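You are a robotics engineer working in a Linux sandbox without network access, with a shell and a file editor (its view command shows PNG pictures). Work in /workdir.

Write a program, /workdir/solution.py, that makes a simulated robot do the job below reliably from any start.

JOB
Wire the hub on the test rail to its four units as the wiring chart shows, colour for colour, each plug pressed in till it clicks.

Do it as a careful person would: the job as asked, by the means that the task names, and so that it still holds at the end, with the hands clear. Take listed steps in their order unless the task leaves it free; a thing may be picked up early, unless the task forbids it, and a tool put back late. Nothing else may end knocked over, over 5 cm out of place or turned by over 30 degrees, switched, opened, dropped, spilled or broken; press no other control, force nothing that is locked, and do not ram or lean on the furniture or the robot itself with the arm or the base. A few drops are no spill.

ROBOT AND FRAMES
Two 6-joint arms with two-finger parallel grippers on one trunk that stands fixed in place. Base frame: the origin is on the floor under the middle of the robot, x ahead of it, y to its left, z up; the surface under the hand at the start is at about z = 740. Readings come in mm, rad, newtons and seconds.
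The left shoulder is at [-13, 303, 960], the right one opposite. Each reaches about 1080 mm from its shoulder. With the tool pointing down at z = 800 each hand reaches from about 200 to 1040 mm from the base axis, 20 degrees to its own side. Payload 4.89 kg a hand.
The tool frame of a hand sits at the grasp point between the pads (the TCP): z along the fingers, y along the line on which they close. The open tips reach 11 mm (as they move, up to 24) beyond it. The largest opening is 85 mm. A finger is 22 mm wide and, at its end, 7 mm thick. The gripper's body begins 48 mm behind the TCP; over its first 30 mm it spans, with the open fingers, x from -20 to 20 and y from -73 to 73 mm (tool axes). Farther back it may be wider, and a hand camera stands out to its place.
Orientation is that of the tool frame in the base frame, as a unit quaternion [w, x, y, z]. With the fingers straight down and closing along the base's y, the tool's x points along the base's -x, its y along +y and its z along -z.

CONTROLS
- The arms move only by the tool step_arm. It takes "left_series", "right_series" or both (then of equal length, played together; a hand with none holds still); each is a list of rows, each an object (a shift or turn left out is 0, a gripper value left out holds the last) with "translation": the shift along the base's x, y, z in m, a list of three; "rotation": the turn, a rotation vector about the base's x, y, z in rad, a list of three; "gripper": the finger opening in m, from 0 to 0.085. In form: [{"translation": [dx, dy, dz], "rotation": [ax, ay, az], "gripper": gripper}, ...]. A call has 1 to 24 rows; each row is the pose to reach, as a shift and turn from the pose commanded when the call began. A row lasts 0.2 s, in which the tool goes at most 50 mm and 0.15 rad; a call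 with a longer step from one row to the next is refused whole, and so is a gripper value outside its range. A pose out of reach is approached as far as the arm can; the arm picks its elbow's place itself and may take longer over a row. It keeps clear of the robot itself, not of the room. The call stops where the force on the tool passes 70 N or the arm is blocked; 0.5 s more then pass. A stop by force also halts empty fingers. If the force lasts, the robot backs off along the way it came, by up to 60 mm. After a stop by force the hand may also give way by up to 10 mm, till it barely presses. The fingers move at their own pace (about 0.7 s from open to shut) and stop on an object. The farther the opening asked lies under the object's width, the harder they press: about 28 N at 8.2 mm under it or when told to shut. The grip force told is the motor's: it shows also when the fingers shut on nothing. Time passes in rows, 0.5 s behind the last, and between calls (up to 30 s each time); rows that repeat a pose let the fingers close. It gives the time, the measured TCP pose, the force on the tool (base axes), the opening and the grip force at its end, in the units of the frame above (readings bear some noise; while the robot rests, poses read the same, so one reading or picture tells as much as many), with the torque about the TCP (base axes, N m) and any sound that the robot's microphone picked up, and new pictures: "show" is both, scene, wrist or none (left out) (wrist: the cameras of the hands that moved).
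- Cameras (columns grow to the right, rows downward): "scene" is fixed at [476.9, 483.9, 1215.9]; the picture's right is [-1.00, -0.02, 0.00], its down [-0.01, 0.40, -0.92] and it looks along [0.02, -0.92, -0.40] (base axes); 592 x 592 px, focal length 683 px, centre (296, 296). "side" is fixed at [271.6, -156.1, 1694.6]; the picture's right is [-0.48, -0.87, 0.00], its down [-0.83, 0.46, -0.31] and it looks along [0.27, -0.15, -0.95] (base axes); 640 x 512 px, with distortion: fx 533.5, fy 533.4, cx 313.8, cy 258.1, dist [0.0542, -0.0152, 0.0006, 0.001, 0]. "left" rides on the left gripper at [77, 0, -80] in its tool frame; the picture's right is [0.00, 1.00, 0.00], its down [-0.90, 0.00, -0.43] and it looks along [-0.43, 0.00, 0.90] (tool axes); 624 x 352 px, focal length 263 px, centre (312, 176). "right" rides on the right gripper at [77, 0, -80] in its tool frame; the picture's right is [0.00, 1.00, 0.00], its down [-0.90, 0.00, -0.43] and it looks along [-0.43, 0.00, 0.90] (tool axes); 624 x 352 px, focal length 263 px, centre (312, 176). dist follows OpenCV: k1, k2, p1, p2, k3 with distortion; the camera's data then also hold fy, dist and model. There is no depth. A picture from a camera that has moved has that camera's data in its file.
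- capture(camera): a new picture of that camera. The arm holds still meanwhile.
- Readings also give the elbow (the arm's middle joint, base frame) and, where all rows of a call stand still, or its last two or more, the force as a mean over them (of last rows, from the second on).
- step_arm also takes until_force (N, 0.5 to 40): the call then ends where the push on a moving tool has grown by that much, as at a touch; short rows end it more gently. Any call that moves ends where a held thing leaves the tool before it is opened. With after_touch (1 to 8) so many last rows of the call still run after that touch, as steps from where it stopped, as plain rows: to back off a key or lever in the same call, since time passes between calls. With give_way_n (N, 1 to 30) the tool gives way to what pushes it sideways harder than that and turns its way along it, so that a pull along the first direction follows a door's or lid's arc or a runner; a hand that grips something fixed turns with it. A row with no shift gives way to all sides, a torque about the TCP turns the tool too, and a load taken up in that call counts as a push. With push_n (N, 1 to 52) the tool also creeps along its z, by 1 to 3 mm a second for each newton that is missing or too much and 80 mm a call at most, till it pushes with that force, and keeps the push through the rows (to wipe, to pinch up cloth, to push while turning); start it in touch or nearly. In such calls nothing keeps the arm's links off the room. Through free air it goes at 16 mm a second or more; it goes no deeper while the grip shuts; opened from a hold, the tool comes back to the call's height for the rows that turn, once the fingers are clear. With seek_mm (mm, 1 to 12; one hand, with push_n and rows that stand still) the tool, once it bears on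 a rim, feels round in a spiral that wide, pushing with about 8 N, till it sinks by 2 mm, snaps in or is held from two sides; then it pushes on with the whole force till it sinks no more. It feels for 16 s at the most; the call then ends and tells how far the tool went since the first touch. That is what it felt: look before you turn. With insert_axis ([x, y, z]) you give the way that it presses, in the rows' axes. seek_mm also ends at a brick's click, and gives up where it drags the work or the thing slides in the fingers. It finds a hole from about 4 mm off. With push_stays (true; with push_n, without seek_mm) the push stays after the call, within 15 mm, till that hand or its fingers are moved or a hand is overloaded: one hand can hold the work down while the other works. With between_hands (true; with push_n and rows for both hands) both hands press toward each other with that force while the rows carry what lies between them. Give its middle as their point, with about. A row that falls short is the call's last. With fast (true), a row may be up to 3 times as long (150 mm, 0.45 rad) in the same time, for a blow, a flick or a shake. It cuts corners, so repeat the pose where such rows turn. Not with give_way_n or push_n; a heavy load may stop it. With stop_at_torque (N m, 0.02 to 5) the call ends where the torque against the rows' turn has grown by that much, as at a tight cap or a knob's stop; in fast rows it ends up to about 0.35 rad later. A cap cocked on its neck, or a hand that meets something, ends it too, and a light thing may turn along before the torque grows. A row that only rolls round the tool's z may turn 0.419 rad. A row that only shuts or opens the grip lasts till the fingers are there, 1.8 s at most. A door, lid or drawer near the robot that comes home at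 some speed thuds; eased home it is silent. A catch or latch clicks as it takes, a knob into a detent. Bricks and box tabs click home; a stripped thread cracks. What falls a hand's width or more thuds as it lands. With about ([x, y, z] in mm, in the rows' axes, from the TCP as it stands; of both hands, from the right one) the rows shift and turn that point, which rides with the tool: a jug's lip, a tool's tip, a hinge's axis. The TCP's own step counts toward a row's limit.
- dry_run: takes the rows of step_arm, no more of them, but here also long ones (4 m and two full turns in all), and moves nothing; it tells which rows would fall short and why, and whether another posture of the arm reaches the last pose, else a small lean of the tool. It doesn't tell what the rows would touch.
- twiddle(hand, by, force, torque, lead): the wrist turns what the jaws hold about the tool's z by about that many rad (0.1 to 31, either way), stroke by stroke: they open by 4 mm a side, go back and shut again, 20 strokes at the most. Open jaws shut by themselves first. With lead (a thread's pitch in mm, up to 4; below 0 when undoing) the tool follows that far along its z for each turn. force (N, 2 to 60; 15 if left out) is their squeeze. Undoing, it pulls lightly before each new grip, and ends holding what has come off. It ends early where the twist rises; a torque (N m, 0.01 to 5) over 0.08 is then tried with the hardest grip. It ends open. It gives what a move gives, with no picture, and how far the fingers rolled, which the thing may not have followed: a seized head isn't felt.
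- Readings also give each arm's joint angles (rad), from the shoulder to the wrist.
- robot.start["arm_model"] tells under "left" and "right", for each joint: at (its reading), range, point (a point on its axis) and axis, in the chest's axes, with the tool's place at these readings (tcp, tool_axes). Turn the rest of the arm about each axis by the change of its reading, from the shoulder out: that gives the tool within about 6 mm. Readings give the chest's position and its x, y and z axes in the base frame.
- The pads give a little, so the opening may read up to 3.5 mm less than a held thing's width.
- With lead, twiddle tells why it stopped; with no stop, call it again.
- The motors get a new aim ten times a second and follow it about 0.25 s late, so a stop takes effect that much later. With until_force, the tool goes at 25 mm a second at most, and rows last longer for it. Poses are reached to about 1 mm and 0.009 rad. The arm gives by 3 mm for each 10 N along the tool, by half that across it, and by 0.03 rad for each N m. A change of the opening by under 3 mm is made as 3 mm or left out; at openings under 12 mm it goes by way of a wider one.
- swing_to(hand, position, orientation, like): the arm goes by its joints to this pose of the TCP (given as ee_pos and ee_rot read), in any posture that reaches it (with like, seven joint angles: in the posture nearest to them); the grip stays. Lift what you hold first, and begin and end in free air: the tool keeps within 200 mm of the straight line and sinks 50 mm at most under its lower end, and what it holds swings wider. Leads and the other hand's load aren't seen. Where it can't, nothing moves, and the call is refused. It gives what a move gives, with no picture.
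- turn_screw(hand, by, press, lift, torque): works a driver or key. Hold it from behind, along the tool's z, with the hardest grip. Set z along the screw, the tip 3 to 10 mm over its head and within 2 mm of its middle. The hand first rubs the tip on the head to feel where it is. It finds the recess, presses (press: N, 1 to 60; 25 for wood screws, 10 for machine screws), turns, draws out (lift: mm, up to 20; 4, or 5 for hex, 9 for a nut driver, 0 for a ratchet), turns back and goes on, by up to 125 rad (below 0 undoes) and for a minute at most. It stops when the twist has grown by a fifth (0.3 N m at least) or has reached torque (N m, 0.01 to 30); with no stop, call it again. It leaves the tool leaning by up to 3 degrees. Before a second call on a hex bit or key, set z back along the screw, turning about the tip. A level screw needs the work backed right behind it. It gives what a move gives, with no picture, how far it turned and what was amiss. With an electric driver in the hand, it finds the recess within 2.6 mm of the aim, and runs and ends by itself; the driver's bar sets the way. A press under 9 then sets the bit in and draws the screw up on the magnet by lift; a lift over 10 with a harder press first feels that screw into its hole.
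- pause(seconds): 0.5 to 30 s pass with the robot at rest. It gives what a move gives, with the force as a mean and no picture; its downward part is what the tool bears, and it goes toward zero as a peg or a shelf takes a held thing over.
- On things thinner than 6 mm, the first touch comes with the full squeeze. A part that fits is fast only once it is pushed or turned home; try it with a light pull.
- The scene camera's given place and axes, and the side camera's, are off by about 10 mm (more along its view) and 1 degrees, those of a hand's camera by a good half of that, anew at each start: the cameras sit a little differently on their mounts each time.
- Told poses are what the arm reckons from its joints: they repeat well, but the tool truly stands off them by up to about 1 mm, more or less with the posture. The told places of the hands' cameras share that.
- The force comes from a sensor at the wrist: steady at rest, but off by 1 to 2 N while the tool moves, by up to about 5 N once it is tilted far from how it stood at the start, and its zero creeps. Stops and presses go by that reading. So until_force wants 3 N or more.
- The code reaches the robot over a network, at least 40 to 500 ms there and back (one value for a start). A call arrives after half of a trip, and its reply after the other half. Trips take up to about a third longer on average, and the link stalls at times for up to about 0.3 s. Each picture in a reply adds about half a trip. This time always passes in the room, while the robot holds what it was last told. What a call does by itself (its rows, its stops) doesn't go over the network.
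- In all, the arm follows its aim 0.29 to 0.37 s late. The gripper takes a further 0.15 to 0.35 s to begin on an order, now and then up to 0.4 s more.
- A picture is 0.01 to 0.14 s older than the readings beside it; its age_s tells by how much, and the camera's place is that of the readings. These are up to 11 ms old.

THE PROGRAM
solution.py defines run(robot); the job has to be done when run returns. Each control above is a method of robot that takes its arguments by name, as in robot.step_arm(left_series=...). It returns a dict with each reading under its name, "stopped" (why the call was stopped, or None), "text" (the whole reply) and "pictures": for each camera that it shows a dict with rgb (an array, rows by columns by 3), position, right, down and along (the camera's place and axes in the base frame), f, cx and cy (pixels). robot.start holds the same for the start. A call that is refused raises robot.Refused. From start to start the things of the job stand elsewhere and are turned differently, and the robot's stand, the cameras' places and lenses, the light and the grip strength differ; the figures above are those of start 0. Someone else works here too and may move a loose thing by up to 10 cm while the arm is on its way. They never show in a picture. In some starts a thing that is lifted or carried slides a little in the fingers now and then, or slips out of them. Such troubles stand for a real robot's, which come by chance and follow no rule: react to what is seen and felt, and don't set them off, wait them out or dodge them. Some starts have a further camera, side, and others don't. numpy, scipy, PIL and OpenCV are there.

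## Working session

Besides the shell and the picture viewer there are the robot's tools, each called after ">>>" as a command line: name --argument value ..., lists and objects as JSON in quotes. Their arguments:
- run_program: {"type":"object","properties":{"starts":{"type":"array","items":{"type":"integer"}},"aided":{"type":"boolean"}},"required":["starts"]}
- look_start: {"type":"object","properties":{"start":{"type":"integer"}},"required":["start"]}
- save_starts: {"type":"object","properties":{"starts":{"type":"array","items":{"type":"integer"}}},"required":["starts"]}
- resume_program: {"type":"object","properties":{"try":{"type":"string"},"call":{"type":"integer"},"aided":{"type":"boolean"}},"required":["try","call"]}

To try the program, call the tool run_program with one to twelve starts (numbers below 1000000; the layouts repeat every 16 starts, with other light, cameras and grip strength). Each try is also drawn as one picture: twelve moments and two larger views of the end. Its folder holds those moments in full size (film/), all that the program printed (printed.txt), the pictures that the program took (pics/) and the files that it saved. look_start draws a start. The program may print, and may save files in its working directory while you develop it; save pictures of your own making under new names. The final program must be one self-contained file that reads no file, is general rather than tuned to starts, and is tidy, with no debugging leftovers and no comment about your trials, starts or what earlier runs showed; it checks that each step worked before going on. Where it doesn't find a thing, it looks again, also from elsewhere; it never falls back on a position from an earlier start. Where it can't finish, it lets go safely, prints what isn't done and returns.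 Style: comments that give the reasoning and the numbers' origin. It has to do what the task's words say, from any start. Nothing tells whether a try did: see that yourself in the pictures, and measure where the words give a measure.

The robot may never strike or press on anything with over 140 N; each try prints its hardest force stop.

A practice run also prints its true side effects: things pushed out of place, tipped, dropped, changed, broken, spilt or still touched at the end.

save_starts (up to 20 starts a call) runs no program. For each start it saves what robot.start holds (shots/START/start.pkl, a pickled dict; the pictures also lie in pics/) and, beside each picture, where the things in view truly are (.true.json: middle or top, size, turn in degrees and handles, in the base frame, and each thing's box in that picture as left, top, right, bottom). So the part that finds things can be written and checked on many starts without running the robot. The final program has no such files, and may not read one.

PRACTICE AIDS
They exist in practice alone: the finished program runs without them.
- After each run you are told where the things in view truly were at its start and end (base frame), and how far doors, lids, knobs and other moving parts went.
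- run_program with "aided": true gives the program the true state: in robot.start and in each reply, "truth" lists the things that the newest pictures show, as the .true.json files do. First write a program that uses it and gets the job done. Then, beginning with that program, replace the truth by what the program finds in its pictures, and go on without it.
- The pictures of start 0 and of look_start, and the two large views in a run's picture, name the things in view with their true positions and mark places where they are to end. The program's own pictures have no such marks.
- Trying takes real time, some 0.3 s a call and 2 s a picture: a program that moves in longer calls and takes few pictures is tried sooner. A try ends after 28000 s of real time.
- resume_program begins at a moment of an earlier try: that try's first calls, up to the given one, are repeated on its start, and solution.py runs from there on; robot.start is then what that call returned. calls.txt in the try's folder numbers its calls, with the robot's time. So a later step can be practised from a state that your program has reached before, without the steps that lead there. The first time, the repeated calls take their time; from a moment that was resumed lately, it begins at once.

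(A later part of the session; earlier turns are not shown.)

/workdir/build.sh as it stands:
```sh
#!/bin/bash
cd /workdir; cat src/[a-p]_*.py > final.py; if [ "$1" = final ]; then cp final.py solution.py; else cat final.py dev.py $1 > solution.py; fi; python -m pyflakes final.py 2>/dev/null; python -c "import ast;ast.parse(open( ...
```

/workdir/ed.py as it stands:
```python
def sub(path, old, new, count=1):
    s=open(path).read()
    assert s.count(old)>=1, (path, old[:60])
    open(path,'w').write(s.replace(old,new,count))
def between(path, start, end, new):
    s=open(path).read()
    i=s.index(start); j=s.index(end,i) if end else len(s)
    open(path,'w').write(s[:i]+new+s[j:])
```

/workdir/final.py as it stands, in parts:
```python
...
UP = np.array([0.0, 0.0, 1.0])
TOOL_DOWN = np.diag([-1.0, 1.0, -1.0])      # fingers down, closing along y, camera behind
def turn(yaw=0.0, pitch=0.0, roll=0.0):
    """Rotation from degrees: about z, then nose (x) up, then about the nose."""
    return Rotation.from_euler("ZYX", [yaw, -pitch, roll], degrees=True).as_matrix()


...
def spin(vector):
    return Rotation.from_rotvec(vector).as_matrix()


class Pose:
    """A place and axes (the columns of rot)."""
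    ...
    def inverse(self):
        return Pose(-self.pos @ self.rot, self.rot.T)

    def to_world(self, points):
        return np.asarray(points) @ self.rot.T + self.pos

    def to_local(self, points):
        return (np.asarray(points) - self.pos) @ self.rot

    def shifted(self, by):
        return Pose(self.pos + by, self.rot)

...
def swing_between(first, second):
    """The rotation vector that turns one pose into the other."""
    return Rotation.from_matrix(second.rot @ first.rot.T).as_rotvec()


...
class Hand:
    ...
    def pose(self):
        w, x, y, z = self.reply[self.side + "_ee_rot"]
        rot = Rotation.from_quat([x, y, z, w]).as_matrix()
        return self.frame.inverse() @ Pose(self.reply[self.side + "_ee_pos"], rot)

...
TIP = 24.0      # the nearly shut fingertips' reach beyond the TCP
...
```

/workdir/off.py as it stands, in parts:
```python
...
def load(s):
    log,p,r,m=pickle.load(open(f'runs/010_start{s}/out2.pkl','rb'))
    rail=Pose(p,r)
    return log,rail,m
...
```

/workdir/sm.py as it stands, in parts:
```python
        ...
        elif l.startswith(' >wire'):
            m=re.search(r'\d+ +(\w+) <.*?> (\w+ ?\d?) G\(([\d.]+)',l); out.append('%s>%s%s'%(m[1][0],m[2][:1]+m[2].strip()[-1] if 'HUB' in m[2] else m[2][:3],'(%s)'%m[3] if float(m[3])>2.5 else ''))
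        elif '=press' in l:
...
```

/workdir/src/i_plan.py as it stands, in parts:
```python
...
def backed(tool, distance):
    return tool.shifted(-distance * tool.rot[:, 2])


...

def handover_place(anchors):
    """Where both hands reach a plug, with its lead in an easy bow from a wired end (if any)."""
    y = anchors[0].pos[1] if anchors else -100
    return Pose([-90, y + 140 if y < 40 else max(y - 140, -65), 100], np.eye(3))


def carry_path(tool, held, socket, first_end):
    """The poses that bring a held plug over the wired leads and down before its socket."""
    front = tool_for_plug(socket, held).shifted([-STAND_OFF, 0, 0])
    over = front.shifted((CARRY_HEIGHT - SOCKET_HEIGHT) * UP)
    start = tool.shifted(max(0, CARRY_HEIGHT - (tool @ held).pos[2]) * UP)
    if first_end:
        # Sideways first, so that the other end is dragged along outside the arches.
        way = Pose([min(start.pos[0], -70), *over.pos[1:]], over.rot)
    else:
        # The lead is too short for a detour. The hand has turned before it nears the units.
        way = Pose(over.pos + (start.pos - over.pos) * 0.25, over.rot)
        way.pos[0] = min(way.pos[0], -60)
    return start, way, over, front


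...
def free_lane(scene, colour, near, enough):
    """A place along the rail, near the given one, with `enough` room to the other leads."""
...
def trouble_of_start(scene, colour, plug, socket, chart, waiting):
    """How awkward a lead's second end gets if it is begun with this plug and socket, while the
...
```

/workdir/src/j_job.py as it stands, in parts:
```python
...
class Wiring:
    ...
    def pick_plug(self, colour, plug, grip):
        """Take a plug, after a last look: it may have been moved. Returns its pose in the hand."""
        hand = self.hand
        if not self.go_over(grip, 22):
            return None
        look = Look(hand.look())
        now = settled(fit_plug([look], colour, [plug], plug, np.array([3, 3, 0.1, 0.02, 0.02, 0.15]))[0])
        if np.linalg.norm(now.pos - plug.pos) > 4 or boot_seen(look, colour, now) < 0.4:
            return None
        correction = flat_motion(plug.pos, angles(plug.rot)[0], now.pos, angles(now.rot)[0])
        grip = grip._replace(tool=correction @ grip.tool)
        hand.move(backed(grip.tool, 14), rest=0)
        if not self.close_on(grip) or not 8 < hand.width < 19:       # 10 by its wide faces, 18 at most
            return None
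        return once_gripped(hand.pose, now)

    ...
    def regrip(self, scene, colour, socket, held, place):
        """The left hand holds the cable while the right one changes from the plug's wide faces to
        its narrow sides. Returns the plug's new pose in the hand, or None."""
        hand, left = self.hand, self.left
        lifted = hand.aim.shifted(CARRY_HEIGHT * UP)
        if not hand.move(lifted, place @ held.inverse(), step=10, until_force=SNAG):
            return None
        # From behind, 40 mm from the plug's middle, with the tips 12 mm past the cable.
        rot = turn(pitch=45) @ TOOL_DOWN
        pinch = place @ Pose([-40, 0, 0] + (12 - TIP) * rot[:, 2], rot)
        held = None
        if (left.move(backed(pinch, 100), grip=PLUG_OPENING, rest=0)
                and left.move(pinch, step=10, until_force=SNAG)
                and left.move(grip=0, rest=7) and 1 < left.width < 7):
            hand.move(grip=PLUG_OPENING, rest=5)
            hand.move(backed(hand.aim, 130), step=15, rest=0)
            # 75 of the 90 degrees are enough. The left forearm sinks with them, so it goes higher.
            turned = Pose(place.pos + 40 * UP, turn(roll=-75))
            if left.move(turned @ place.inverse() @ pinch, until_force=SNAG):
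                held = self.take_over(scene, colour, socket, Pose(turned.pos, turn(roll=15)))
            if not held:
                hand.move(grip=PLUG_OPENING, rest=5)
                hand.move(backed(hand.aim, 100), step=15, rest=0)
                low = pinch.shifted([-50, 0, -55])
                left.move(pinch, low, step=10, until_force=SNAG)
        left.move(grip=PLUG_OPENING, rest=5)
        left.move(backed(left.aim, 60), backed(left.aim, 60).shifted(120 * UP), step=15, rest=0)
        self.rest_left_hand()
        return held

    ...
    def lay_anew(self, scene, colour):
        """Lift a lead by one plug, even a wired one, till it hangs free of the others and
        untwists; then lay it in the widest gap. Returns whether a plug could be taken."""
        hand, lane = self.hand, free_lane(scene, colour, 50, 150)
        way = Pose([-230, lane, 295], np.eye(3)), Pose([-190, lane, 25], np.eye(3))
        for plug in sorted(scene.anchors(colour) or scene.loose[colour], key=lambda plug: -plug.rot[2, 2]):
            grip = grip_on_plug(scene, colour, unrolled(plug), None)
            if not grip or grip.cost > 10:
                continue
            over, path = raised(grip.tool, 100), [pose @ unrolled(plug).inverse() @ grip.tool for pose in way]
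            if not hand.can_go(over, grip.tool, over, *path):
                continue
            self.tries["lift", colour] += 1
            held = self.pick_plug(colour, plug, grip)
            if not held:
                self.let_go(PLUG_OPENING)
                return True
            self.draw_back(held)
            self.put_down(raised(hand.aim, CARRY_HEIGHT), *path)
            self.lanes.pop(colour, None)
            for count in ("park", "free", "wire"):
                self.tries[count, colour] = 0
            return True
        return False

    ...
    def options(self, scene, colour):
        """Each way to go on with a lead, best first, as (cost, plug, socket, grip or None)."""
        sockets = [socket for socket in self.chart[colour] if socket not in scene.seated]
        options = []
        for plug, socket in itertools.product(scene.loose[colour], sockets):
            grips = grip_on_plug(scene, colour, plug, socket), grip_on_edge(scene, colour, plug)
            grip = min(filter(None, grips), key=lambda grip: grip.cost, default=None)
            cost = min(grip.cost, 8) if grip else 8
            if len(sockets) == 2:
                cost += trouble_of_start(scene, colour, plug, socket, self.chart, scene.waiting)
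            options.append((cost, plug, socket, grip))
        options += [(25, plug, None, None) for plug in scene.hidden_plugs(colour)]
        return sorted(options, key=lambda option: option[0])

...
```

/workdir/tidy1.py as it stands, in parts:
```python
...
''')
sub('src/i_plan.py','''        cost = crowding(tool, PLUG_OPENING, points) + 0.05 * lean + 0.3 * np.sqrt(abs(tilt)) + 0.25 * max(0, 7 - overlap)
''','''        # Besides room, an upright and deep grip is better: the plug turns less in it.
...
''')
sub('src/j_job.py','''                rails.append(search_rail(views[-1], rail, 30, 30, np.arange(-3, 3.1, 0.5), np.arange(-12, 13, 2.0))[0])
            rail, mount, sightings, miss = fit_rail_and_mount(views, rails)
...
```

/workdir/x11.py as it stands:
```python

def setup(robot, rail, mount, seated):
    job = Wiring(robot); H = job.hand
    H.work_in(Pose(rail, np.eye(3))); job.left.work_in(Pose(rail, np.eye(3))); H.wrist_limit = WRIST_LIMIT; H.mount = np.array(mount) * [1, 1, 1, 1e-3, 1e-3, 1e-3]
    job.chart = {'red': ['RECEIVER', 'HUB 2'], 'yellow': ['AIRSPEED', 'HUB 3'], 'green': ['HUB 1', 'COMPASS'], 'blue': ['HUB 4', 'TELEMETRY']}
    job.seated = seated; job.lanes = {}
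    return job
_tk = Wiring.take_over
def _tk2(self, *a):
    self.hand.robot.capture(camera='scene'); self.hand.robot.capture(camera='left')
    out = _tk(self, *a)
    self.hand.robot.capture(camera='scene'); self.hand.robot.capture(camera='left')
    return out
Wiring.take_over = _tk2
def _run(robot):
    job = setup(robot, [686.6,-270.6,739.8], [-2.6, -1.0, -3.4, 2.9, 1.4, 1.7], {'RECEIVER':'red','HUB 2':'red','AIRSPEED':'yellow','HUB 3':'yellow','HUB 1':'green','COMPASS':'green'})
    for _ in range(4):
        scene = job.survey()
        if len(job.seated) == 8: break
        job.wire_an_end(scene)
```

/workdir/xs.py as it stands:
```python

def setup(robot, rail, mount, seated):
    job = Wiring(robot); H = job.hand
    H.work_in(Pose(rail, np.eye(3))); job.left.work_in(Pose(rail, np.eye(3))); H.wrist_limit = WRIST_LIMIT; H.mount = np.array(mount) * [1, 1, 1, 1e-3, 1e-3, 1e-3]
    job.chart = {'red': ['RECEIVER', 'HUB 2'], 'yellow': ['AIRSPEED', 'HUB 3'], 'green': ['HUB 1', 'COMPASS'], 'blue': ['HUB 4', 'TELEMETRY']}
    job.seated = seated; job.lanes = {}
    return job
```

View /workdir/v/a.png

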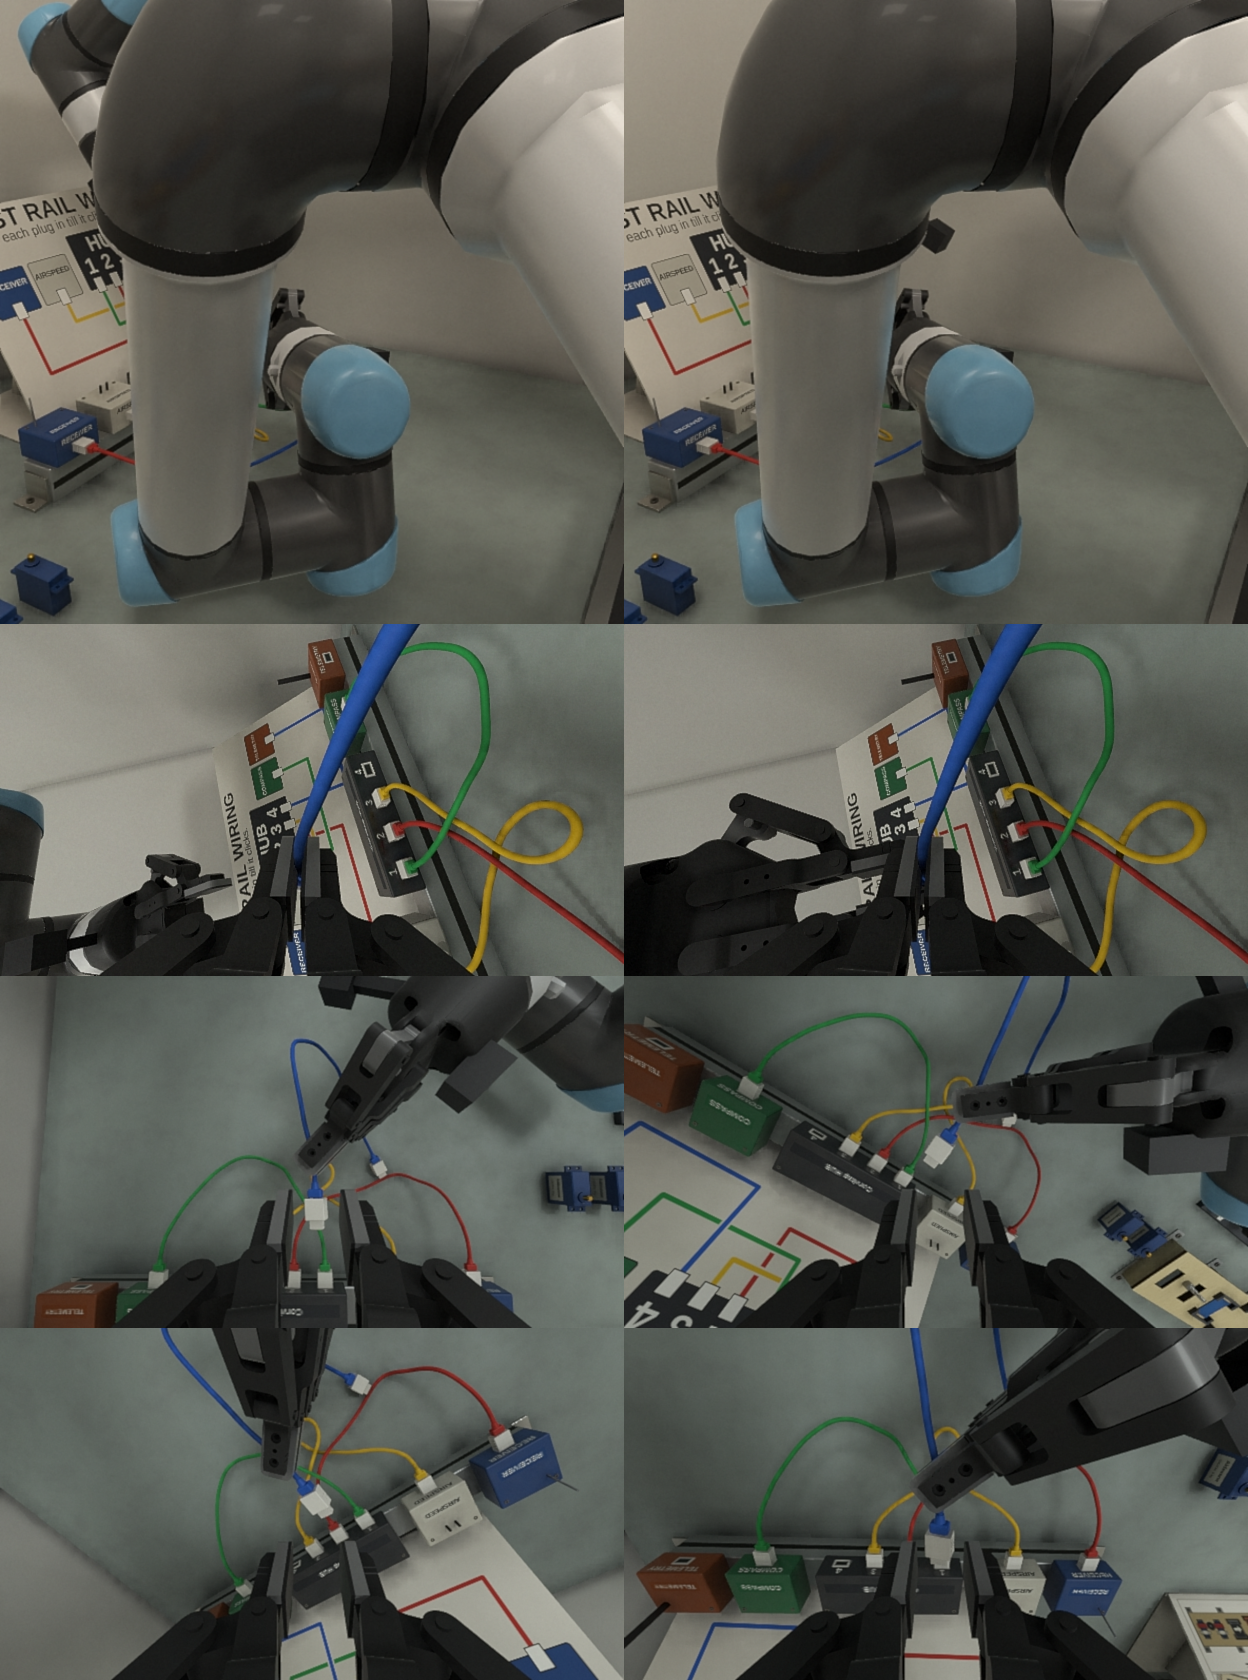

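```bash
cd /workdir && cat > t51.py <<'E'
from off import *
s=pickle.load(open('shots/6/start.pkl','rb'))
def fk(m,q):
    T=Pose([0,0,960],np.eye(3)); pts=[]
    for a,p,ax,v in zip(m['at'],m['point'],m['axis'],q):
        pts.append(T.to_world(p))
        R=spin(np.array(ax)*(v-a)); T=T@Pose(np.array(p)-R@p,R)
    return pts,T@Pose(m['tcp'],np.array(m['tool_axes']).T)
def ik(m,pose,q):
    def f(q):
        T=fk(m,q)[1]; return np.r_[T.pos-pose.pos,200*swing_between(pose,T)]
    r=least_squares(f,q); return r.x,abs(r.fun).max()
L=s['arm_model']['left']; Rm=s['arm_model']['right']
for railx in (686,786):
  rail=Pose([railx,-270,740],np.eye(3))
  for y in (-50,65):
    place=Pose([-90,y,100],np.eye(3)); rot=turn(pitch=45)@TOOL_DOWN
    pinch=place@Pose([-40,0,0]+(12-TIP)*rot[:,2],rot)
    q=np.array(L['at'])
    for name,p in [('pre',backed(pinch,100)),('pinch',pinch)]+[(f'{r},{z}',Pose(place.pos+z*UP,turn(roll=r))@place.inverse()@pinch) for r,z in ((-35,30),(-65,60),(-75,40),(-65,75))]:
        q,e=ik(L,rail@p,q); P=rail.to_local(np.array(fk(L,q)[0]))
        print(railx,y,name,'err %.1f'%e,np.degrees(q).round(),'fore',P[4].round(),'w2',P[5].round())
E
python t51.py | cut -c1-170
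```

```text
686 -50 pre err 0.0 [ 62.  51.  -0.  67. 143. 129.  53.] fore [-311.   90.  308.] w2 [-423.   29.  308.]
686 -50 pinch err 0.0 [ 57.  60.  -0.  61. 149. 126.  48.] fore [-250.   93.  232.] w2 [-357.   24.  232.]
686 -50 -35,30 err 0.0 [ 53.  55.  -0.  77. 185. 108.  58.] fore [-246.  178.  198.] w2 [-347.  102.  198.]
686 -50 -65,60 err 0.0 [ 50.  59.  -0.  81. 213.  97.  74.] fore [-233.  218.  141.] w2 [-329.  136.  141.]
686 -50 -75,40 err 0.0 [ 49.  64.  -0.  79. 223.  95.  80.] fore [-226.  221.   88.] w2 [-322.  137.   88.]
686 -50 -65,75 err 0.0 [ 50.  57.  -0.  82. 211.  97.  74.] fore [-233.  218.  156.] w2 [-329.  136.  156.]
686 65 pre err 0.0 [ 57.  39.  -0.  90. 158. 126.  47.] fore [-322.  208.  303.] w2 [-428.  139.  303.]
686 65 pinch err 0.0 [ 52.  49.  -0.  85. 166. 124.  42.] fore [-262.  210.  227.] w2 [-362.  132.  227.]
686 65 -35,30 err 0.0 [ 46.  46.   0.  98. 198. 103.  54.] fore [-259.  299.  197.] w2 [-351.  211.  197.]
686 65 -65,60 err 0.0 [ 42.  51.   0. 101. 225.  90.  72.] fore [-247.  342.  141.] w2 [-332.  248.  141.]
686 65 -75,40 err 0.0 [ 41.  58.   0.  99. 236.  87.  79.] fore [-240.  346.   88.] w2 [-323.  250.   88.]
686 65 -65,75 err 0.0 [ 42.  49.   0. 101. 223.  90.  72.] fore [-247.  342.  156.] w2 [-332.  248.  156.]
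786 -50 pre err 0.0 [ 56.  57.   0.  55. 142. 126.  46.] fore [-325.   94.  301.] w2 [-430.   22.  301.]
786 -50 pinch err 0.0 [ 52.  68.   0.  45. 145. 124.  42.] fore [-263.   95.  227.] w2 [-362.   16.  227.]
786 -50 -35,30 err 0.0 [ 47.  61.  -0.  65. 179. 104.  55.] fore [-258.  183.  197.] w2 [-350.   96.  197.]
786 -50 -65,60 err 0.0 [ 43.  64.  -0.  69. 205.  91.  72.] fore [-244.  226.  141.] w2 [-331.  133.  141.]
786 -50 -75,40 err 0.0 [ 43.  70.  -0.  66. 215.  89.  79.] fore [-237.  229.   88.] w2 [-323.  136.   88.]
786 -50 -65,75 err 0.0 [ 43.  62.  -0.  69. 204.  91.  72.] fore [-244.  226.  156.] w2 [-331.  133.  156.]
786 65 pre err 0.0 [ 50.  44.  -0.  81. 158. 123.  40.] fore [-337.  211.  296.] w2 [-434.  130.  296.]
786 65 pinch err 0.0 [ 46.  55.  -0.  73. 163. 121.  36.] fore [-275.  212.  223.] w2 [-367.  124.  223.]
786 65 -35,30 err 0.0 [ 40.  51.  -0.  86. 192.  98.  51.] fore [-273.  303.  196.] w2 [-355.  205.  196.]
786 65 -65,60 err 0.0 [ 36.  56.  -0.  89. 217.  84.  70.] fore [-260.  349.  141.] w2 [-334.  245.  141.]
786 65 -75,40 err 0.0 [ 35.  62.  -0.  86. 228.  81.  78.] fore [-253.  353.   88.] w2 [-325.  249.   88.]
786 65 -65,75 err 0.0 [ 36.  54.  -0.  89. 216.  84.  70.] fore [-260.  349.  156.] w2 [-334.  245.  156.]
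```

```bash
cd /workdir && python - <<'E'
from ed import sub, between
between('src/i_plan.py','def handover_place(','def carry_path(','''def handover_place(anchors):
    """Where a plug is shown to the left hand: in its reach, and with slack to a wired end."""
    return Pose([-90, max([-50] + [anchor.pos[1] - 140 for anchor in anchors]), 100], np.eye(3))


''')
sub('src/j_job.py','''            # 75 of the 90 degrees are enough. The left forearm sinks with them, so it goes higher.
            turned = Pose(place.pos + 40 * UP, turn(roll=-75))
''','''            # The left hand turns by 65 of the 90 degrees, the right one by the rest. With the lift,
            # that keeps the left forearm's end 140 mm over the bench (the arm's model).
            turned = Pose(place.pos + 60 * UP, turn(roll=-65))
''')
sub('src/j_job.py','turn(roll=15)))','turn(roll=25)))')
sub('src/j_job.py','np.array([3, 3, 0.1, 0.02, 0.02, 0.15])','np.array([3, 3, 0.1, 0.02, 0.02, 0.04])')
sub('src/j_job.py','''free_lane(scene, colour, 50, 150)
''','''min(free_lane(scene, colour, 50, 150), 180)
''')
sub('src/j_job.py','''                cost += trouble_of_start(scene, colour, plug, socket, self.chart, scene.waiting)
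''','''                cost += trouble_of_start(scene, colour, plug, socket, self.chart, scene.waiting)
                # Turning a first end flat would twist the second one on edge.
                cost += 8 * bool(grip and grip.on_edge)
''')
E
./build.sh
```

```text
(no output)
```

>>> run_program --starts '[118,134,150,166,182,198]' --aided true

```text
start 118: the program ran to its end; ended at 2658 s after 957 calls; force stops 0; side effects: none; picture: runs/039_start118/film.png
truly, at the start (base frame, mm): red signal lead middle [549.0, -304.0, 744.0]; red lead plug middle [640.0, -308.0, 745.0], turned -110.0 degrees; red lead plug middle [636.0, -357.0, 745.0], turned -111.0 degrees; yellow signal lead middle [497.0, -68.0, 743.0]; yellow lead plug middle [594.0, -61.0, 745.0], turned -100.0 degrees; yellow lead plug middle [585.0, -108.0, 745.0], turned -100.0 degrees; green signal lead middle [455.0, -440.0, 743.0]; green lead plug middle [535.0, -387.0, 745.0], turned -71.0 degrees; green lead plug middle [551.0, -432.0, 745.0], turned -71.0 degrees; blue signal lead middle [532.0, -246.0, 746.0]; blue lead plug middle [623.0, -235.0, 746.0], turned -93.0 degrees; blue lead plug middle [595.0, -187.0, 749.0], turned 172.0 degrees; tail servo middle [587.0, 78.0, 762.0], turned 0.0 degrees; tail servo middle [587.0, 130.0, 762.0], turned 0.0 degrees; servo arm middle [487.0, 181.0, 759.0], turned -90.0 degrees; thumb nut middle [487.0, 235.0, 764.0], turned -90.0 degrees
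truly, at the end (base frame, mm): red signal lead middle [605.0, -150.0, 773.0]; red lead plug middle [678.0, -252.0, 794.0], turned -96.0 degrees; red lead plug middle [679.0, -65.0, 794.0], turned -88.0 degrees; yellow signal lead middle [607.0, -216.0, 778.0]; yellow lead plug middle [679.0, -286.0, 794.0], turned -94.0 degrees; yellow lead plug middle [679.0, -145.0, 794.0], turned -90.0 degrees; green signal lead middle [596.0, -304.0, 782.0]; green lead plug middle [679.0, -220.0, 794.0], turned -87.0 degrees; green lead plug middle [679.0, -395.0, 794.0], turned -91.0 degrees; blue signal lead middle [422.0, -103.0, 746.0]; blue lead plug middle [499.0, -53.0, 747.0], turned -81.0 degrees; blue lead plug middle [520.0, -101.0, 750.0], turned 129.0 degrees; tail servo middle [587.0, 78.0, 762.0], turned 0.0 degrees; tail servo middle [587.0, 130.0, 762.0], turned 0.0 degrees; servo arm middle [487.0, 181.0, 759.0], turned -90.0 degrees; thumb nut middle [487.0, 235.0, 764.0], turned -90.0 degrees
Not done: no way was found to go on - still empty: HUB 4, TELEMETRY

start 134: the program ran to its end; ended at 1877 s after 803 calls; force stops 0; side effects: none; picture: runs/039_start134/film.png
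truly, at the start (base frame, mm): red signal lead middle [549.0, -304.0, 744.0]; red lead plug middle [640.0, -308.0, 745.0], turned -110.0 degrees; red lead plug middle [636.0, -357.0, 745.0], turned -111.0 degrees; yellow signal lead middle [497.0, -68.0, 743.0]; yellow lead plug middle [594.0, -61.0, 745.0], turned -100.0 degrees; yellow lead plug middle [585.0, -108.0, 745.0], turned -100.0 degrees; green signal lead middle [455.0, -440.0, 743.0]; green lead plug middle [535.0, -387.0, 745.0], turned -71.0 degrees; green lead plug middle [551.0, -432.0, 745.0], turned -71.0 degrees; blue signal lead middle [532.0, -246.0, 746.0]; blue lead plug middle [623.0, -235.0, 746.0], turned -93.0 degrees; blue lead plug middle [595.0, -187.0, 749.0], turned 172.0 degrees; tail servo middle [587.0, 78.0, 762.0], turned 0.0 degrees; tail servo middle [587.0, 130.0, 762.0], turned 0.0 degrees; servo arm middle [487.0, 181.0, 759.0], turned -90.0 degrees; thumb nut middle [487.0, 235.0, 764.0], turned -90.0 degrees
truly, at the end (base frame, mm): red signal lead middle [635.0, -178.0, 773.0]; red lead plug middle [679.0, -65.0, 794.0], turned -88.0 degrees; red lead plug middle [679.0, -253.0, 794.0], turned -90.0 degrees; yellow signal lead middle [606.0, -218.0, 782.0]; yellow lead plug middle [679.0, -287.0, 794.0], turned -90.0 degrees; yellow lead plug middle [679.0, -145.0, 794.0], turned -89.0 degrees; green signal lead middle [597.0, -308.0, 777.0]; green lead plug middle [679.0, -219.0, 794.0], turned -87.0 degrees; green lead plug middle [679.0, -395.0, 794.0], turned -91.0 degrees; blue signal lead middle [593.0, -398.0, 781.0]; blue lead plug middle [679.0, -321.0, 794.0], turned -90.0 degrees; blue lead plug middle [679.0, -475.0, 794.0], turned 90.0 degrees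; servo arm middle [487.0, 289.0, 759.0], turned -90.0 degrees; thumb nut middle [487.0, 235.0, 764.0], turned -90.0 degrees; clamp bar middle [487.0, 385.0, 746.0], turned -90.0 degrees; peg strip middle [487.0, 235.0, 749.0], turned -90.0 degrees

start 150: the program ran to its end; ended at 2292 s after 898 calls; force stops 0; side effects: none; picture: runs/039_start150/film.png
truly, at the start (base frame, mm): red signal lead middle [549.0, -304.0, 744.0]; red lead plug middle [640.0, -308.0, 745.0], turned -110.0 degrees; red lead plug middle [636.0, -357.0, 745.0], turned -111.0 degrees; yellow signal lead middle [497.0, -68.0, 743.0]; yellow lead plug middle [594.0, -61.0, 745.0], turned -100.0 degrees; yellow lead plug middle [585.0, -108.0, 745.0], turned -100.0 degrees; green signal lead middle [455.0, -440.0, 743.0]; green lead plug middle [535.0, -387.0, 745.0], turned -71.0 degrees; green lead plug middle [551.0, -432.0, 745.0], turned -71.0 degrees; blue signal lead middle [532.0, -246.0, 746.0]; blue lead plug middle [623.0, -235.0, 746.0], turned -93.0 degrees; blue lead plug middle [595.0, -187.0, 749.0], turned 172.0 degrees; tail servo middle [587.0, 78.0, 762.0], turned 0.0 degrees; tail servo middle [587.0, 130.0, 762.0], turned 0.0 degrees; servo arm middle [487.0, 181.0, 759.0], turned -90.0 degrees; thumb nut middle [487.0, 235.0, 764.0], turned -90.0 degrees
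truly, at the end (base frame, mm): red signal lead middle [597.0, -157.0, 779.0]; red lead plug middle [679.0, -65.0, 794.0], turned -90.0 degrees; red lead plug middle [678.0, -252.0, 794.0], turned -95.0 degrees; yellow signal lead middle [607.0, -218.0, 779.0]; yellow lead plug middle [679.0, -287.0, 794.0], turned -91.0 degrees; yellow lead plug middle [679.0, -145.0, 794.0], turned -89.0 degrees; green signal lead middle [601.0, -306.0, 769.0]; green lead plug middle [679.0, -219.0, 794.0], turned -89.0 degrees; green lead plug middle [679.0, -395.0, 794.0], turned -91.0 degrees; blue signal lead middle [493.0, -347.0, 759.0]; blue lead plug middle [568.0, -304.0, 751.0], turned -140.0 degrees; blue lead plug middle [458.0, -386.0, 750.0], turned 6.0 degrees; wiring chart middle [852.0, -311.0, 873.0], turned -93.0 degrees; tail servo middle [587.0, 78.0, 762.0], turned 0.0 degrees; tail servo middle [587.0, 130.0, 762.0], turned 0.0 degrees; servo arm middle [487.0, 181.0, 759.0], turned -90.0 degrees
Not done: the left arm could not make room - still empty: HUB 4, TELEMETRY

start 166: the program ran to its end; ended at 1345 s after 554 calls; force stops 0; side effects: none; picture: runs/039_start166/film.png
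truly, at the start (base frame, mm): red signal lead middle [549.0, -304.0, 744.0]; red lead plug middle [640.0, -308.0, 745.0], turned -110.0 degrees; red lead plug middle [636.0, -357.0, 745.0], turned -111.0 degrees; yellow signal lead middle [497.0, -68.0, 743.0]; yellow lead plug middle [594.0, -61.0, 745.0], turned -100.0 degrees; yellow lead plug middle [585.0, -108.0, 745.0], turned -100.0 degrees; green signal lead middle [455.0, -440.0, 743.0]; green lead plug middle [535.0, -387.0, 745.0], turned -71.0 degrees; green lead plug middle [551.0, -432.0, 745.0], turned -71.0 degrees; blue signal lead middle [532.0, -246.0, 746.0]; blue lead plug middle [623.0, -235.0, 746.0], turned -93.0 degrees; blue lead plug middle [595.0, -187.0, 749.0], turned 172.0 degrees; tail servo middle [587.0, 78.0, 762.0], turned 0.0 degrees; tail servo middle [587.0, 130.0, 762.0], turned 0.0 degrees; servo arm middle [487.0, 181.0, 759.0], turned -90.0 degrees; thumb nut middle [487.0, 235.0, 764.0], turned -90.0 degrees
truly, at the end (base frame, mm): red signal lead middle [603.0, -153.0, 771.0]; red lead plug middle [679.0, -252.0, 793.0], turned -92.0 degrees; red lead plug middle [679.0, -65.0, 794.0], turned -88.0 degrees; yellow signal lead middle [611.0, -220.0, 792.0]; yellow lead plug middle [679.0, -287.0, 794.0], turned -91.0 degrees; yellow lead plug middle [679.0, -145.0, 794.0], turned -89.0 degrees; green signal lead middle [596.0, -308.0, 778.0]; green lead plug middle [679.0, -220.0, 794.0], turned -86.0 degrees; green lead plug middle [679.0, -395.0, 794.0], turned -91.0 degrees; blue signal lead middle [649.0, -416.0, 790.0]; blue lead plug middle [679.0, -321.0, 794.0], turned -89.0 degrees; blue lead plug middle [679.0, -475.0, 794.0], turned 90.0 degrees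; servo arm middle [487.0, 289.0, 759.0], turned -90.0 degrees; thumb nut middle [487.0, 235.0, 764.0], turned -90.0 degrees; clamp bar middle [487.0, 385.0, 746.0], turned -90.0 degrees; peg strip middle [487.0, 235.0, 749.0], turned -90.0 degrees

start 182: the program ran to its end; ended at 2269 s after 925 calls; force stops 0; side effects: none; picture: runs/039_start182/film.png
truly, at the start (base frame, mm): red signal lead middle [549.0, -304.0, 744.0]; red lead plug middle [640.0, -308.0, 745.0], turned -110.0 degrees; red lead plug middle [636.0, -357.0, 745.0], turned -111.0 degrees; yellow signal lead middle [497.0, -68.0, 743.0]; yellow lead plug middle [594.0, -61.0, 745.0], turned -100.0 degrees; yellow lead plug middle [585.0, -108.0, 745.0], turned -100.0 degrees; green signal lead middle [455.0, -440.0, 743.0]; green lead plug middle [535.0, -387.0, 745.0], turned -71.0 degrees; green lead plug middle [551.0, -432.0, 745.0], turned -71.0 degrees; blue signal lead middle [532.0, -246.0, 746.0]; blue lead plug middle [623.0, -235.0, 746.0], turned -93.0 degrees; blue lead plug middle [595.0, -187.0, 749.0], turned 172.0 degrees; tail servo middle [587.0, 78.0, 762.0], turned 0.0 degrees; tail servo middle [587.0, 130.0, 762.0], turned 0.0 degrees; servo arm middle [487.0, 181.0, 759.0], turned -90.0 degrees; thumb nut middle [487.0, 235.0, 764.0], turned -90.0 degrees
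truly, at the end (base frame, mm): red signal lead middle [608.0, -150.0, 773.0]; red lead plug middle [679.0, -252.0, 794.0], turned -92.0 degrees; red lead plug middle [679.0, -65.0, 794.0], turned -92.0 degrees; yellow signal lead middle [611.0, -225.0, 793.0]; yellow lead plug middle [679.0, -286.0, 794.0], turned -92.0 degrees; yellow lead plug middle [678.0, -146.0, 795.0], turned -84.0 degrees; green signal lead middle [596.0, -307.0, 782.0]; green lead plug middle [679.0, -219.0, 794.0], turned -89.0 degrees; green lead plug middle [679.0, -395.0, 794.0], turned -91.0 degrees; blue signal lead middle [419.0, -126.0, 743.0]; blue lead plug middle [515.0, -117.0, 745.0], turned -101.0 degrees; blue lead plug middle [509.0, -149.0, 749.0], turned 113.0 degrees; tail servo middle [587.0, 78.0, 762.0], turned 0.0 degrees; servo arm middle [487.0, 181.0, 759.0], turned -90.0 degrees; tail servo middle [587.0, 130.0, 762.0], turned 0.0 degrees; thumb nut middle [487.0, 235.0, 764.0], turned -90.0 degrees
Not done: no way was found to go on - still empty: HUB 4, TELEMETRY

start 198: the program ran to its end; ended at 2137 s after 883 calls; force stops 0; side effects: none; picture: runs/039_start198/film.png
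truly, at the start (base frame, mm): red signal lead middle [549.0, -304.0, 744.0]; red lead plug middle [640.0, -308.0, 745.0], turned -110.0 degrees; red lead plug middle [636.0, -357.0, 745.0], turned -111.0 degrees; yellow signal lead middle [497.0, -68.0, 743.0]; yellow lead plug middle [594.0, -61.0, 745.0], turned -100.0 degrees; yellow lead plug middle [585.0, -108.0, 745.0], turned -100.0 degrees; green signal lead middle [455.0, -440.0, 743.0]; green lead plug middle [535.0, -387.0, 745.0], turned -71.0 degrees; green lead plug middle [551.0, -432.0, 745.0], turned -71.0 degrees; blue signal lead middle [532.0, -246.0, 746.0]; blue lead plug middle [623.0, -235.0, 746.0], turned -93.0 degrees; blue lead plug middle [595.0, -187.0, 749.0], turned 172.0 degrees; tail servo middle [587.0, 78.0, 762.0], turned 0.0 degrees; tail servo middle [587.0, 130.0, 762.0], turned 0.0 degrees; servo arm middle [487.0, 181.0, 759.0], turned -90.0 degrees; thumb nut middle [487.0, 235.0, 764.0], turned -90.0 degrees
truly, at the end (base frame, mm): red signal lead middle [615.0, -149.0, 774.0]; red lead plug middle [679.0, -253.0, 794.0], turned -91.0 degrees; red lead plug middle [679.0, -65.0, 794.0], turned -89.0 degrees; yellow signal lead middle [604.0, -219.0, 780.0]; yellow lead plug middle [679.0, -287.0, 794.0], turned -90.0 degrees; yellow lead plug middle [679.0, -145.0, 794.0], turned -88.0 degrees; green signal lead middle [596.0, -307.0, 776.0]; green lead plug middle [678.0, -220.0, 794.0], turned -85.0 degrees; green lead plug middle [679.0, -394.0, 794.0], turned -94.0 degrees; blue signal lead middle [396.0, -86.0, 767.0]; blue lead plug middle [504.0, -90.0, 750.0], turned -112.0 degrees; blue lead plug middle [392.0, -136.0, 747.0], turned 49.0 degrees;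 tail servo middle [587.0, 78.0, 762.0], turned 0.0 degrees; tail servo middle [587.0, 130.0, 762.0], turned 0.0 degrees; servo arm middle [487.0, 181.0, 759.0], turned -90.0 degrees; thumb nut middle [487.0, 235.0, 764.0], turned -90.0 degrees
Not done: no way was found to go on - still empty: TELEMETRY
```

```bash
cd /workdir; sed -i "s/out.append('%s>%s%s'%(m\[1\]\[0\],/out.append(('E' if 'EDGE' in l else '')+'%s>%s%s'%(m[1][0],/" sm.py; python sm.py 039 | cut -c1-1800; grep -h -A8 '>regrip' runs/039_start118/log.txt | grep -v SURVEY | cut -c1-200 | head -60
```

```text
039_start118 d d d d y>AIR! y>H3! r>H2! d free:r r>REC! d g>H1! g>COM! b>TEL! Eb>H4 regrip SHORT SHORT Eb>H4 regrip SHORT SHORT free:b Eb>H4 regrip SHORT SHORT Eb>H4(3.5) regrip SHORT SHORT free:b Eb>H4(4.7) regrip SHORT SHORT lay_anew POP LOST b>TEL! Eb>H4 regrip SHORT SHORT Eb>H4 regrip SHORT SHORT free:b free:b Eb>H4 regrip SHORT SHORT Eb>H4(7.8) regrip SHORT SHORT lay_anew POP LOST Eb>TEL regrip SHORT SHORT Eb>TEL(3.4) regrip SHORT SHORT d Eb>TEL regrip SHORT SHORT free:b free:b 1527
039_start134 d d d d r>H2! d free:r free:r r>REC! d POP LOST free:r free:r r>REC POP! LOST r>H2! g>H1! g>COM! y>AIR! y>H3! free:b free:b lay_anew Eb>TEL regrip take_over! free:b b>H4(3.3)xxxxxxx SHORT SHORT SHORT Eb>H4(2.9)[pick] free:b b>H4! 1202
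039_start150 d d d d r>H2! d free:r r>REC[cannot]~ free:r[cannot][cannot][cannot][cannot][cannot][cannot][cannot][cannot]~ r>REC[cannot]~ lay_anew POP LOST g>H1! g>COM! y>AIR![cannot] y>H3! r>REC! free:r[cannot] free:r d r>H2(4.0)[cannot]~ lay_anew POP LOST free:b b>TEL(2.9)! free:b Eb>H4[cannot]~ free:b lay_anew POP LOST b>TEL! free:b free:b lay_anew POP LOST r>H2! r>REC! b>TELxxxxxx[line] Eb>TEL regrip take_over[pick] SHORT SHORT 1433
039_start166 d d d d r>H2! d r>REC! d g>H1! g>COM! y>AIR! y>H3! free:b Eb>TEL regrip SHORT SHORT free:b Eb>TEL regrip SHORT SHORT b>H4! Eb>TEL regrip SHORT SHORT free:b b>TEL(2.6)! 824.
039_start182 d d d d r>H2! d free:r free:r r>REC(3.7)! d g>H1! g>COM! y>AIR! y>H3! free:b free:b Eb>TEL regrip SHORT SHORT Eb>TEL(5.4) regrip SHORT SHORT lay_anew Eb>TEL regrip SHORT SHORT Eb>TEL(3.4) regrip SHORT SHORT d free:b Eb>TEL regrip SHORT SHORT d Eb>TEL(2.6) regrip SHORT SHORT SHORT d free:b Eb>TEL regrip SHORT SHORT SHORT Eb>TEL(3.0) regrip SHORT SHORT SHORT lay_anew Eb>TEL regrip SHORT SHORT Eb>TEL regrip SHORT SHORT d Eb>TEL regrip SHORT SHORT d 1391
039_start198 d d d d r>H2! d d r>REC! g>H1! g>COM! free:b y>AIR! y>H3! free:b lay_anew~ d free:b free:b Eb>H4(5.6) regrip SHORT SHORT[cannot] b>H4! free:b free:b lay_anew POP LOST Eb>TEL regrip SHORT SHORT free:b free:b b>H4! free:b free:b lay_anew POP LOST free:b free:b b>H4! free:b free:b lay_anew POP 1302
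 >regrip 400  blue HUB 4 <-2.7,0.0,16.9|0,35,0> <-90.0,-50.0,100.0|0,-0,0>
    call L 403 t 1076.80 <-219.4,63.3,213.9|0,37,-0> w 23.10 F [1.6, 0.9, -0.7] SHORT 
    call L 405 t 1080.00 <-219.5,63.7,214.2|0,37,-0> w 23.10 F [1.0, 1.1, -0.8] SHORT 
 >put_down 406 <-82.6,-50.0,115.4|0,-35,-0> <-210.5,-23.9,95.9|112,-34,0>
   [b [<-177.4,-55.0,7.8|97,-4,-88>]]
 >wire 420  blue <-177.4,-55.0,7.8|97,-4,-88> HUB 4 G(2.2 <-183.3,-44.7,29.1|88,-38,-15> EDGE)
    call 428 t 1145.70 <-182.9,-46.2,27.1|88,-39,-15> w 10.00 F [-0.8, 2.8, 1.6]  
  =pick_plug 428 <-4.1,-1.9,18.9|180,-35,105>
 >regrip 428  blue HUB 4 <-4.1,0.0,18.9|0,35,0> <-90.0,-50.0,100.0|0,-0,0>
    call L 430 t 1157.80 <-220.1,67.3,215.2|-0,37,1> w 23.10 F [1.5, 1.0, -0.9] SHORT 
    call L 432 t 1160.90 <-219.7,67.6,215.3|-0,37,0> w 23.10 F [1.3, 1.1, -0.4] SHORT 
 >put_down 433 <-82.5,-50.0,117.8|-0,-35,-0> <-204.5,7.6,94.1|88,-38,-15>
   [b [<-124.6,-61.3,8.1|70,-6,-88>]]
 >free_plug 447  blue <-124.6,-61.3,8.1|70,-6,-88>
 >drag 448 G(1.6 <-134.9,-127.0,26.3|-89,15,0>)
    call 454 t 1225.10 <-135.5,-127.6,26.1|-89,15,-0> w 3.20 F [-0.3, 1.6, 0.4]  
--
 >regrip 475  blue HUB 4 <-4.6,0.0,21.1|0,35,0> <-90.0,-50.0,100.0|0,-0,0>
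    call L 477 t 1290.30 <-217.7,33.7,204.8|0,39,-0> w 23.10 F [1.0, 1.8, -0.8] SHORT 
    call L 479 t 1293.40 <-217.5,33.9,204.7|0,39,-0> w 23.10 F [1.2, 1.8, -0.6] SHORT 
 >put_down 480 <-81.6,-50.0,119.9|0,-35,-0> <-187.5,-23.9,94.3|76,-38,-15>
   [b [<-164.7,-45.0,7.9|85,-6,-89>]]
 >wire 494  blue <-164.7,-45.0,7.9|85,-6,-89> HUB 4 G(3.5 <-168.4,-33.2,28.9|76,-40,-16> EDGE)
    call 503 t 1357.80 <-167.6,-33.4,28.0|76,-40,-16> w 10.00 F [-0.4, 2.1, 0.6]  
  =pick_plug 503 <-4.2,-1.9,21.1|180,-35,105>
 >regrip 503  blue HUB 4 <-4.2,0.0,21.1|0,35,0> <-90.0,-50.0,100.0|0,-0,0>
    call L 505 t 1369.60 <-220.1,73.1,217.2|-0,36,0> w 23.10 F [1.1, 1.4, -0.9] SHORT 
    call L 507 t 1372.80 <-220.1,73.3,217.2|-0,36,0> w 23.10 F [1.3, 1.2, -1.0] SHORT 
 >put_down 508 <-81.2,-50.0,119.6|0,-35,-0> <-178.5,25.3,93.7|76,-40,-16>
   [b [<-94.4,-53.4,7.9|54,-4,-89>]]
 >free_plug 522  blue <-94.4,-53.4,7.9|54,-4,-89>
 >drag 523 G(2.4 <-128.5,-133.7,26.3|72,-15,0>)
    call 529 t 1435.10 <-128.7,-134.2,26.0|73,-15,0> w 3.20 F [0.7, 0.6, 0.2]  
--
 >regrip 550  blue HUB 4 <-4.8,0.0,21.3|0,36,0> <-90.0,-50.0,100.0|0,-0,0>
    call L 552 t 1498.70 <-220.9,75.3,218.1|-0,36,0> w 23.10 F [0.9, 1.6, -0.4] SHORT 
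    call L 554 t 1501.80 <-220.3,74.5,218.0|-0,36,0> w 23.10 F [1.2, 1.6, -1.1] SHORT 
 >put_down 555 <-81.5,-50.0,120.1|-0,-36,0> <-143.5,-22.5,93.6|57,-40,-16>
   [b [<-138.8,-36.0,8.0|70,-5,-89>]]
 >lay_anew 569  blue
    call 577 t 1559.10 <-19.8,-198.9,76.4|3,12,-16> w 16.00 F [-0.2, 1.4, 1.4]  
  =pick_plug 577 <-6.5,0.5,24.9|-0,-12,-13>
--
 >regrip 644  blue HUB 4 <-2.3,0.0,18.3|0,36,0> <-90.0,-50.0,100.0|0,-0,0>
    call L 646 t 1771.50 <-220.9,76.4,218.4|0,36,-0> w 23.10 F [1.3, 1.4, 0.2] SHORT 
    call L 648 t 1774.60 <-220.9,76.6,218.3|1,36,-0> w 23.10 F [1.5, 0.9, 0.2] SHORT 
 >put_down 649 <-81.2,-50.0,116.2|-0,-36,-0> <-204.3,1.9,93.9|92,-42,0>
   [b [<-171.3,-36.6,8.2|84,-6,-87>]]
 >wire 663  blue <-171.3,-36.6,8.2|84,-6,-87> HUB 4 G(2.4 <-174.7,-24.7,28.9|75,-40,-16> EDGE)
    call 672 t 1840.00 <-174.5,-25.3,27.6|75,-40,-16> w 10.00 F [-0.5, 2.6, 0.1]  
  =pick_plug 672 <-4.0,-1.9,20.4|180,-35,107>
 >regrip 672  blue HUB 4 <-4.0,0.0,20.4|0,35,0> <-90.0,-50.0,100.0|0,-0,0>
    call L 674 t 1852.20 <-219.9,63.1,214.0|-0,37,0> w 23.10 F [1.1, 1.2, -0.7] SHORT 
    call L 676 t 1855.30 <-219.5,63.0,214.0|-0,37,-0> w 23.10 F [1.8, 1.5, -0.9] SHORT 
 >put_down 677 <-81.5,-50.0,119.0|0,-35,0> <-183.7,34.2,93.7|75,-40,-16>
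   [b [<-145.1,-26.3,7.7|75,-6,-85>]]
 >free_plug 691  blue <-145.1,-26.3,7.7|75,-6,-85>
 >drag 692 G(1.7 <-152.7,-73.8,26.7|-88,15,0>)
    call 697 t 1916.30 <-153.2,-73.5,27.0|-88,15,-0> w 3.20 F [0.2, 1.7, -0.2]  
--
```

```bash
cd /workdir && cat > t52.py <<'E'
exec(open('t51.py').read().split("for railx")[0])
def body(m,q,w):
    P,T=fk(m,q); P=np.array(P)
    lat=P[5]-P[4]; lat/=np.linalg.norm(lat)
    W=T.to_world([0,0,-242])
    segs=[(P[1],P[3]+131*lat,58),(P[3]+131*lat,P[3],60),(P[3],P[4],48),(P[4],P[5],45),(P[5],W,45),(W,T.to_world([0,0,-110]),45)]
    pts=np.concatenate([np.c_[np.linspace(a,b,12),np.full(12,r)] for a,b,r in segs])
    return pts,P
def gap(a,b):
    return (distance_matrix(a[:,:3],b[:,:3])-a[:,3:]-b[:,3]).min()
def rate(railx,x,y,head,roll,verbose=False):
    rail=Pose([railx,-270,740],np.eye(3))
    place=Pose([x,y,100],turn(head,0,roll)); rot=turn(pitch=45)@TOOL_DOWN
    pinch=place@Pose([-40,0,0]+(12-TIP)*rot[:,2],rot)
    r1=place@Pose([12,0,15],turn(pitch=-35)@TOOL_DOWN)
    turned=Pose(place.pos+60*UP,turn(head,0,-65))
    l2=turned@place.inverse()@pinch
    r2=Pose(turned.pos,turn(head,0,25))@Pose([-6,0,16],TOOL_DOWN)
    out=[]
    for name,l,r in [('pre',backed(pinch,100),r1),('pinch',pinch,r1),('back',pinch,backed(r1,130)),('two',l2,r2),('look',l2,Pose(turned.pos+90*UP,turn(head,-30)@TOOL_DOWN)),('off',backed(l2,60).shifted(120*UP),r2)]:
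        ql,el=ik(L,rail@l,np.radians([55,50,0,70,150,120,50])); qr,er=ik(Rm,rail@r,np.radians([0,20,0,80,80,90,0]))
        bl,Pl=body(L,ql,0); br,Pr=body(Rm,qr,0)
        out.append('%s %d%s'%(name,gap(bl,br),'!' if max(el,er)>.5 else ''))
        if name=='two': out.append('(Lz %d)'%(Pl[4][2]-740))
        if name in('two','back','pinch'): out.append('w%d'%(Pr[4][1]+270))
    print(railx,x,y,head,roll,*out)
for railx in (686,786):
    for a in [(-90,40,0,0),(-90,-50,0,0),(-90,-50,-30,0),(-90,-50,0,-30),(-90,-50,-20,-30),(-90,-50,-30,-30),(-90,-50,-45,-30),(-90,-30,-30,-30),(-90,-50,-30,-45),(-90,65,-30,-30)]: rate(railx,*a)
E
python t52.py
```

```text
686 -90 40 0 0 pre 20 pinch 112 w-93 back 88 w-92 two 104 (Lz 140) w-185 look 157 off 143
686 -90 -50 0 0 pre 6 pinch 102 w-172 back 84 w-173 two 104 (Lz 140) w-254 look 157 off 132
686 -90 -50 -30 0 pre 94 pinch 112 w-236 back 141 w-270 two 104 (Lz 142) w-237 look 157 off 152
686 -90 -50 0 -30 pre 45 pinch 112 w-77 back 87 w-27 two 104 (Lz 140) w-254 look 157 off 132
686 -90 -50 -20 -30 pre 132 pinch 112 w-129 back -61 w-107 two 104 (Lz 141) w-245 look 157 off 152
686 -90 -50 -30 -30 pre 182 pinch 112 w-158 back 145 w-150 two 104 (Lz 142) w-237 look 157 off 152
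686 -90 -50 -45 -30 pre 186 pinch 112 w-201 back 28 w-215 two 104 (Lz 148) w-223 look 157 off 152
686 -90 -30 -30 -30 pre 186 pinch 112 w-140 back 151 w-132 two 104 (Lz 142) w-223 look 157 off 152
686 -90 -50 -30 -45 pre 186 pinch 112 w-123 back 46 w-96 two 104 (Lz 142) w-237 look 157 off 152
686 -90 65 -30 -30 pre 186 pinch 112 w-53 back 171 w-44 two 104 (Lz 144) w-151 look 157 off 152
786 -90 40 0 0 pre 13 pinch 109 w-92 back -23! w-94 two 104 (Lz 140) w-187 look 157 off 144
786 -90 -50 0 0 pre 16 pinch 112 w-173 back -45 w-173 two 104 (Lz 140) w-260 look 157 off 134
786 -90 -50 -30 0 pre 112 pinch 112 w-239 back 134 w-272 two 104 (Lz 143) w-243 look 157 off 152
786 -90 -50 0 -30 pre 35 pinch 112 w-76 back -18! w-30 two 104 (Lz 140) w-260 look 157 off 134
786 -90 -50 -20 -30 pre 112 pinch 112 w-129 back 42! w-112 two 104 (Lz 141) w-251 look 157 off 152
786 -90 -50 -30 -30 pre 159 pinch 112 w-158 back 89! w-155 two 104 (Lz 143) w-243 look 157 off 152
786 -90 -50 -45 -30 pre 186 pinch 112 w-202 back 149! w-219 two 104 (Lz 150) w-228 look 157 off 152
786 -90 -30 -30 -30 pre 166 pinch 112 w-140 back 99! w-139 two 104 (Lz 143) w-228 look 157 off 152
786 -90 -50 -30 -45 pre 147 pinch 112 w-123 back 108! w-107 two 104 (Lz 143) w-243 look 157 off 152
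786 -90 65 -30 -30 pre 186 pinch 112 w-52 back 149! w-63 two 104 (Lz 145) w-151 look 157 off 152
```

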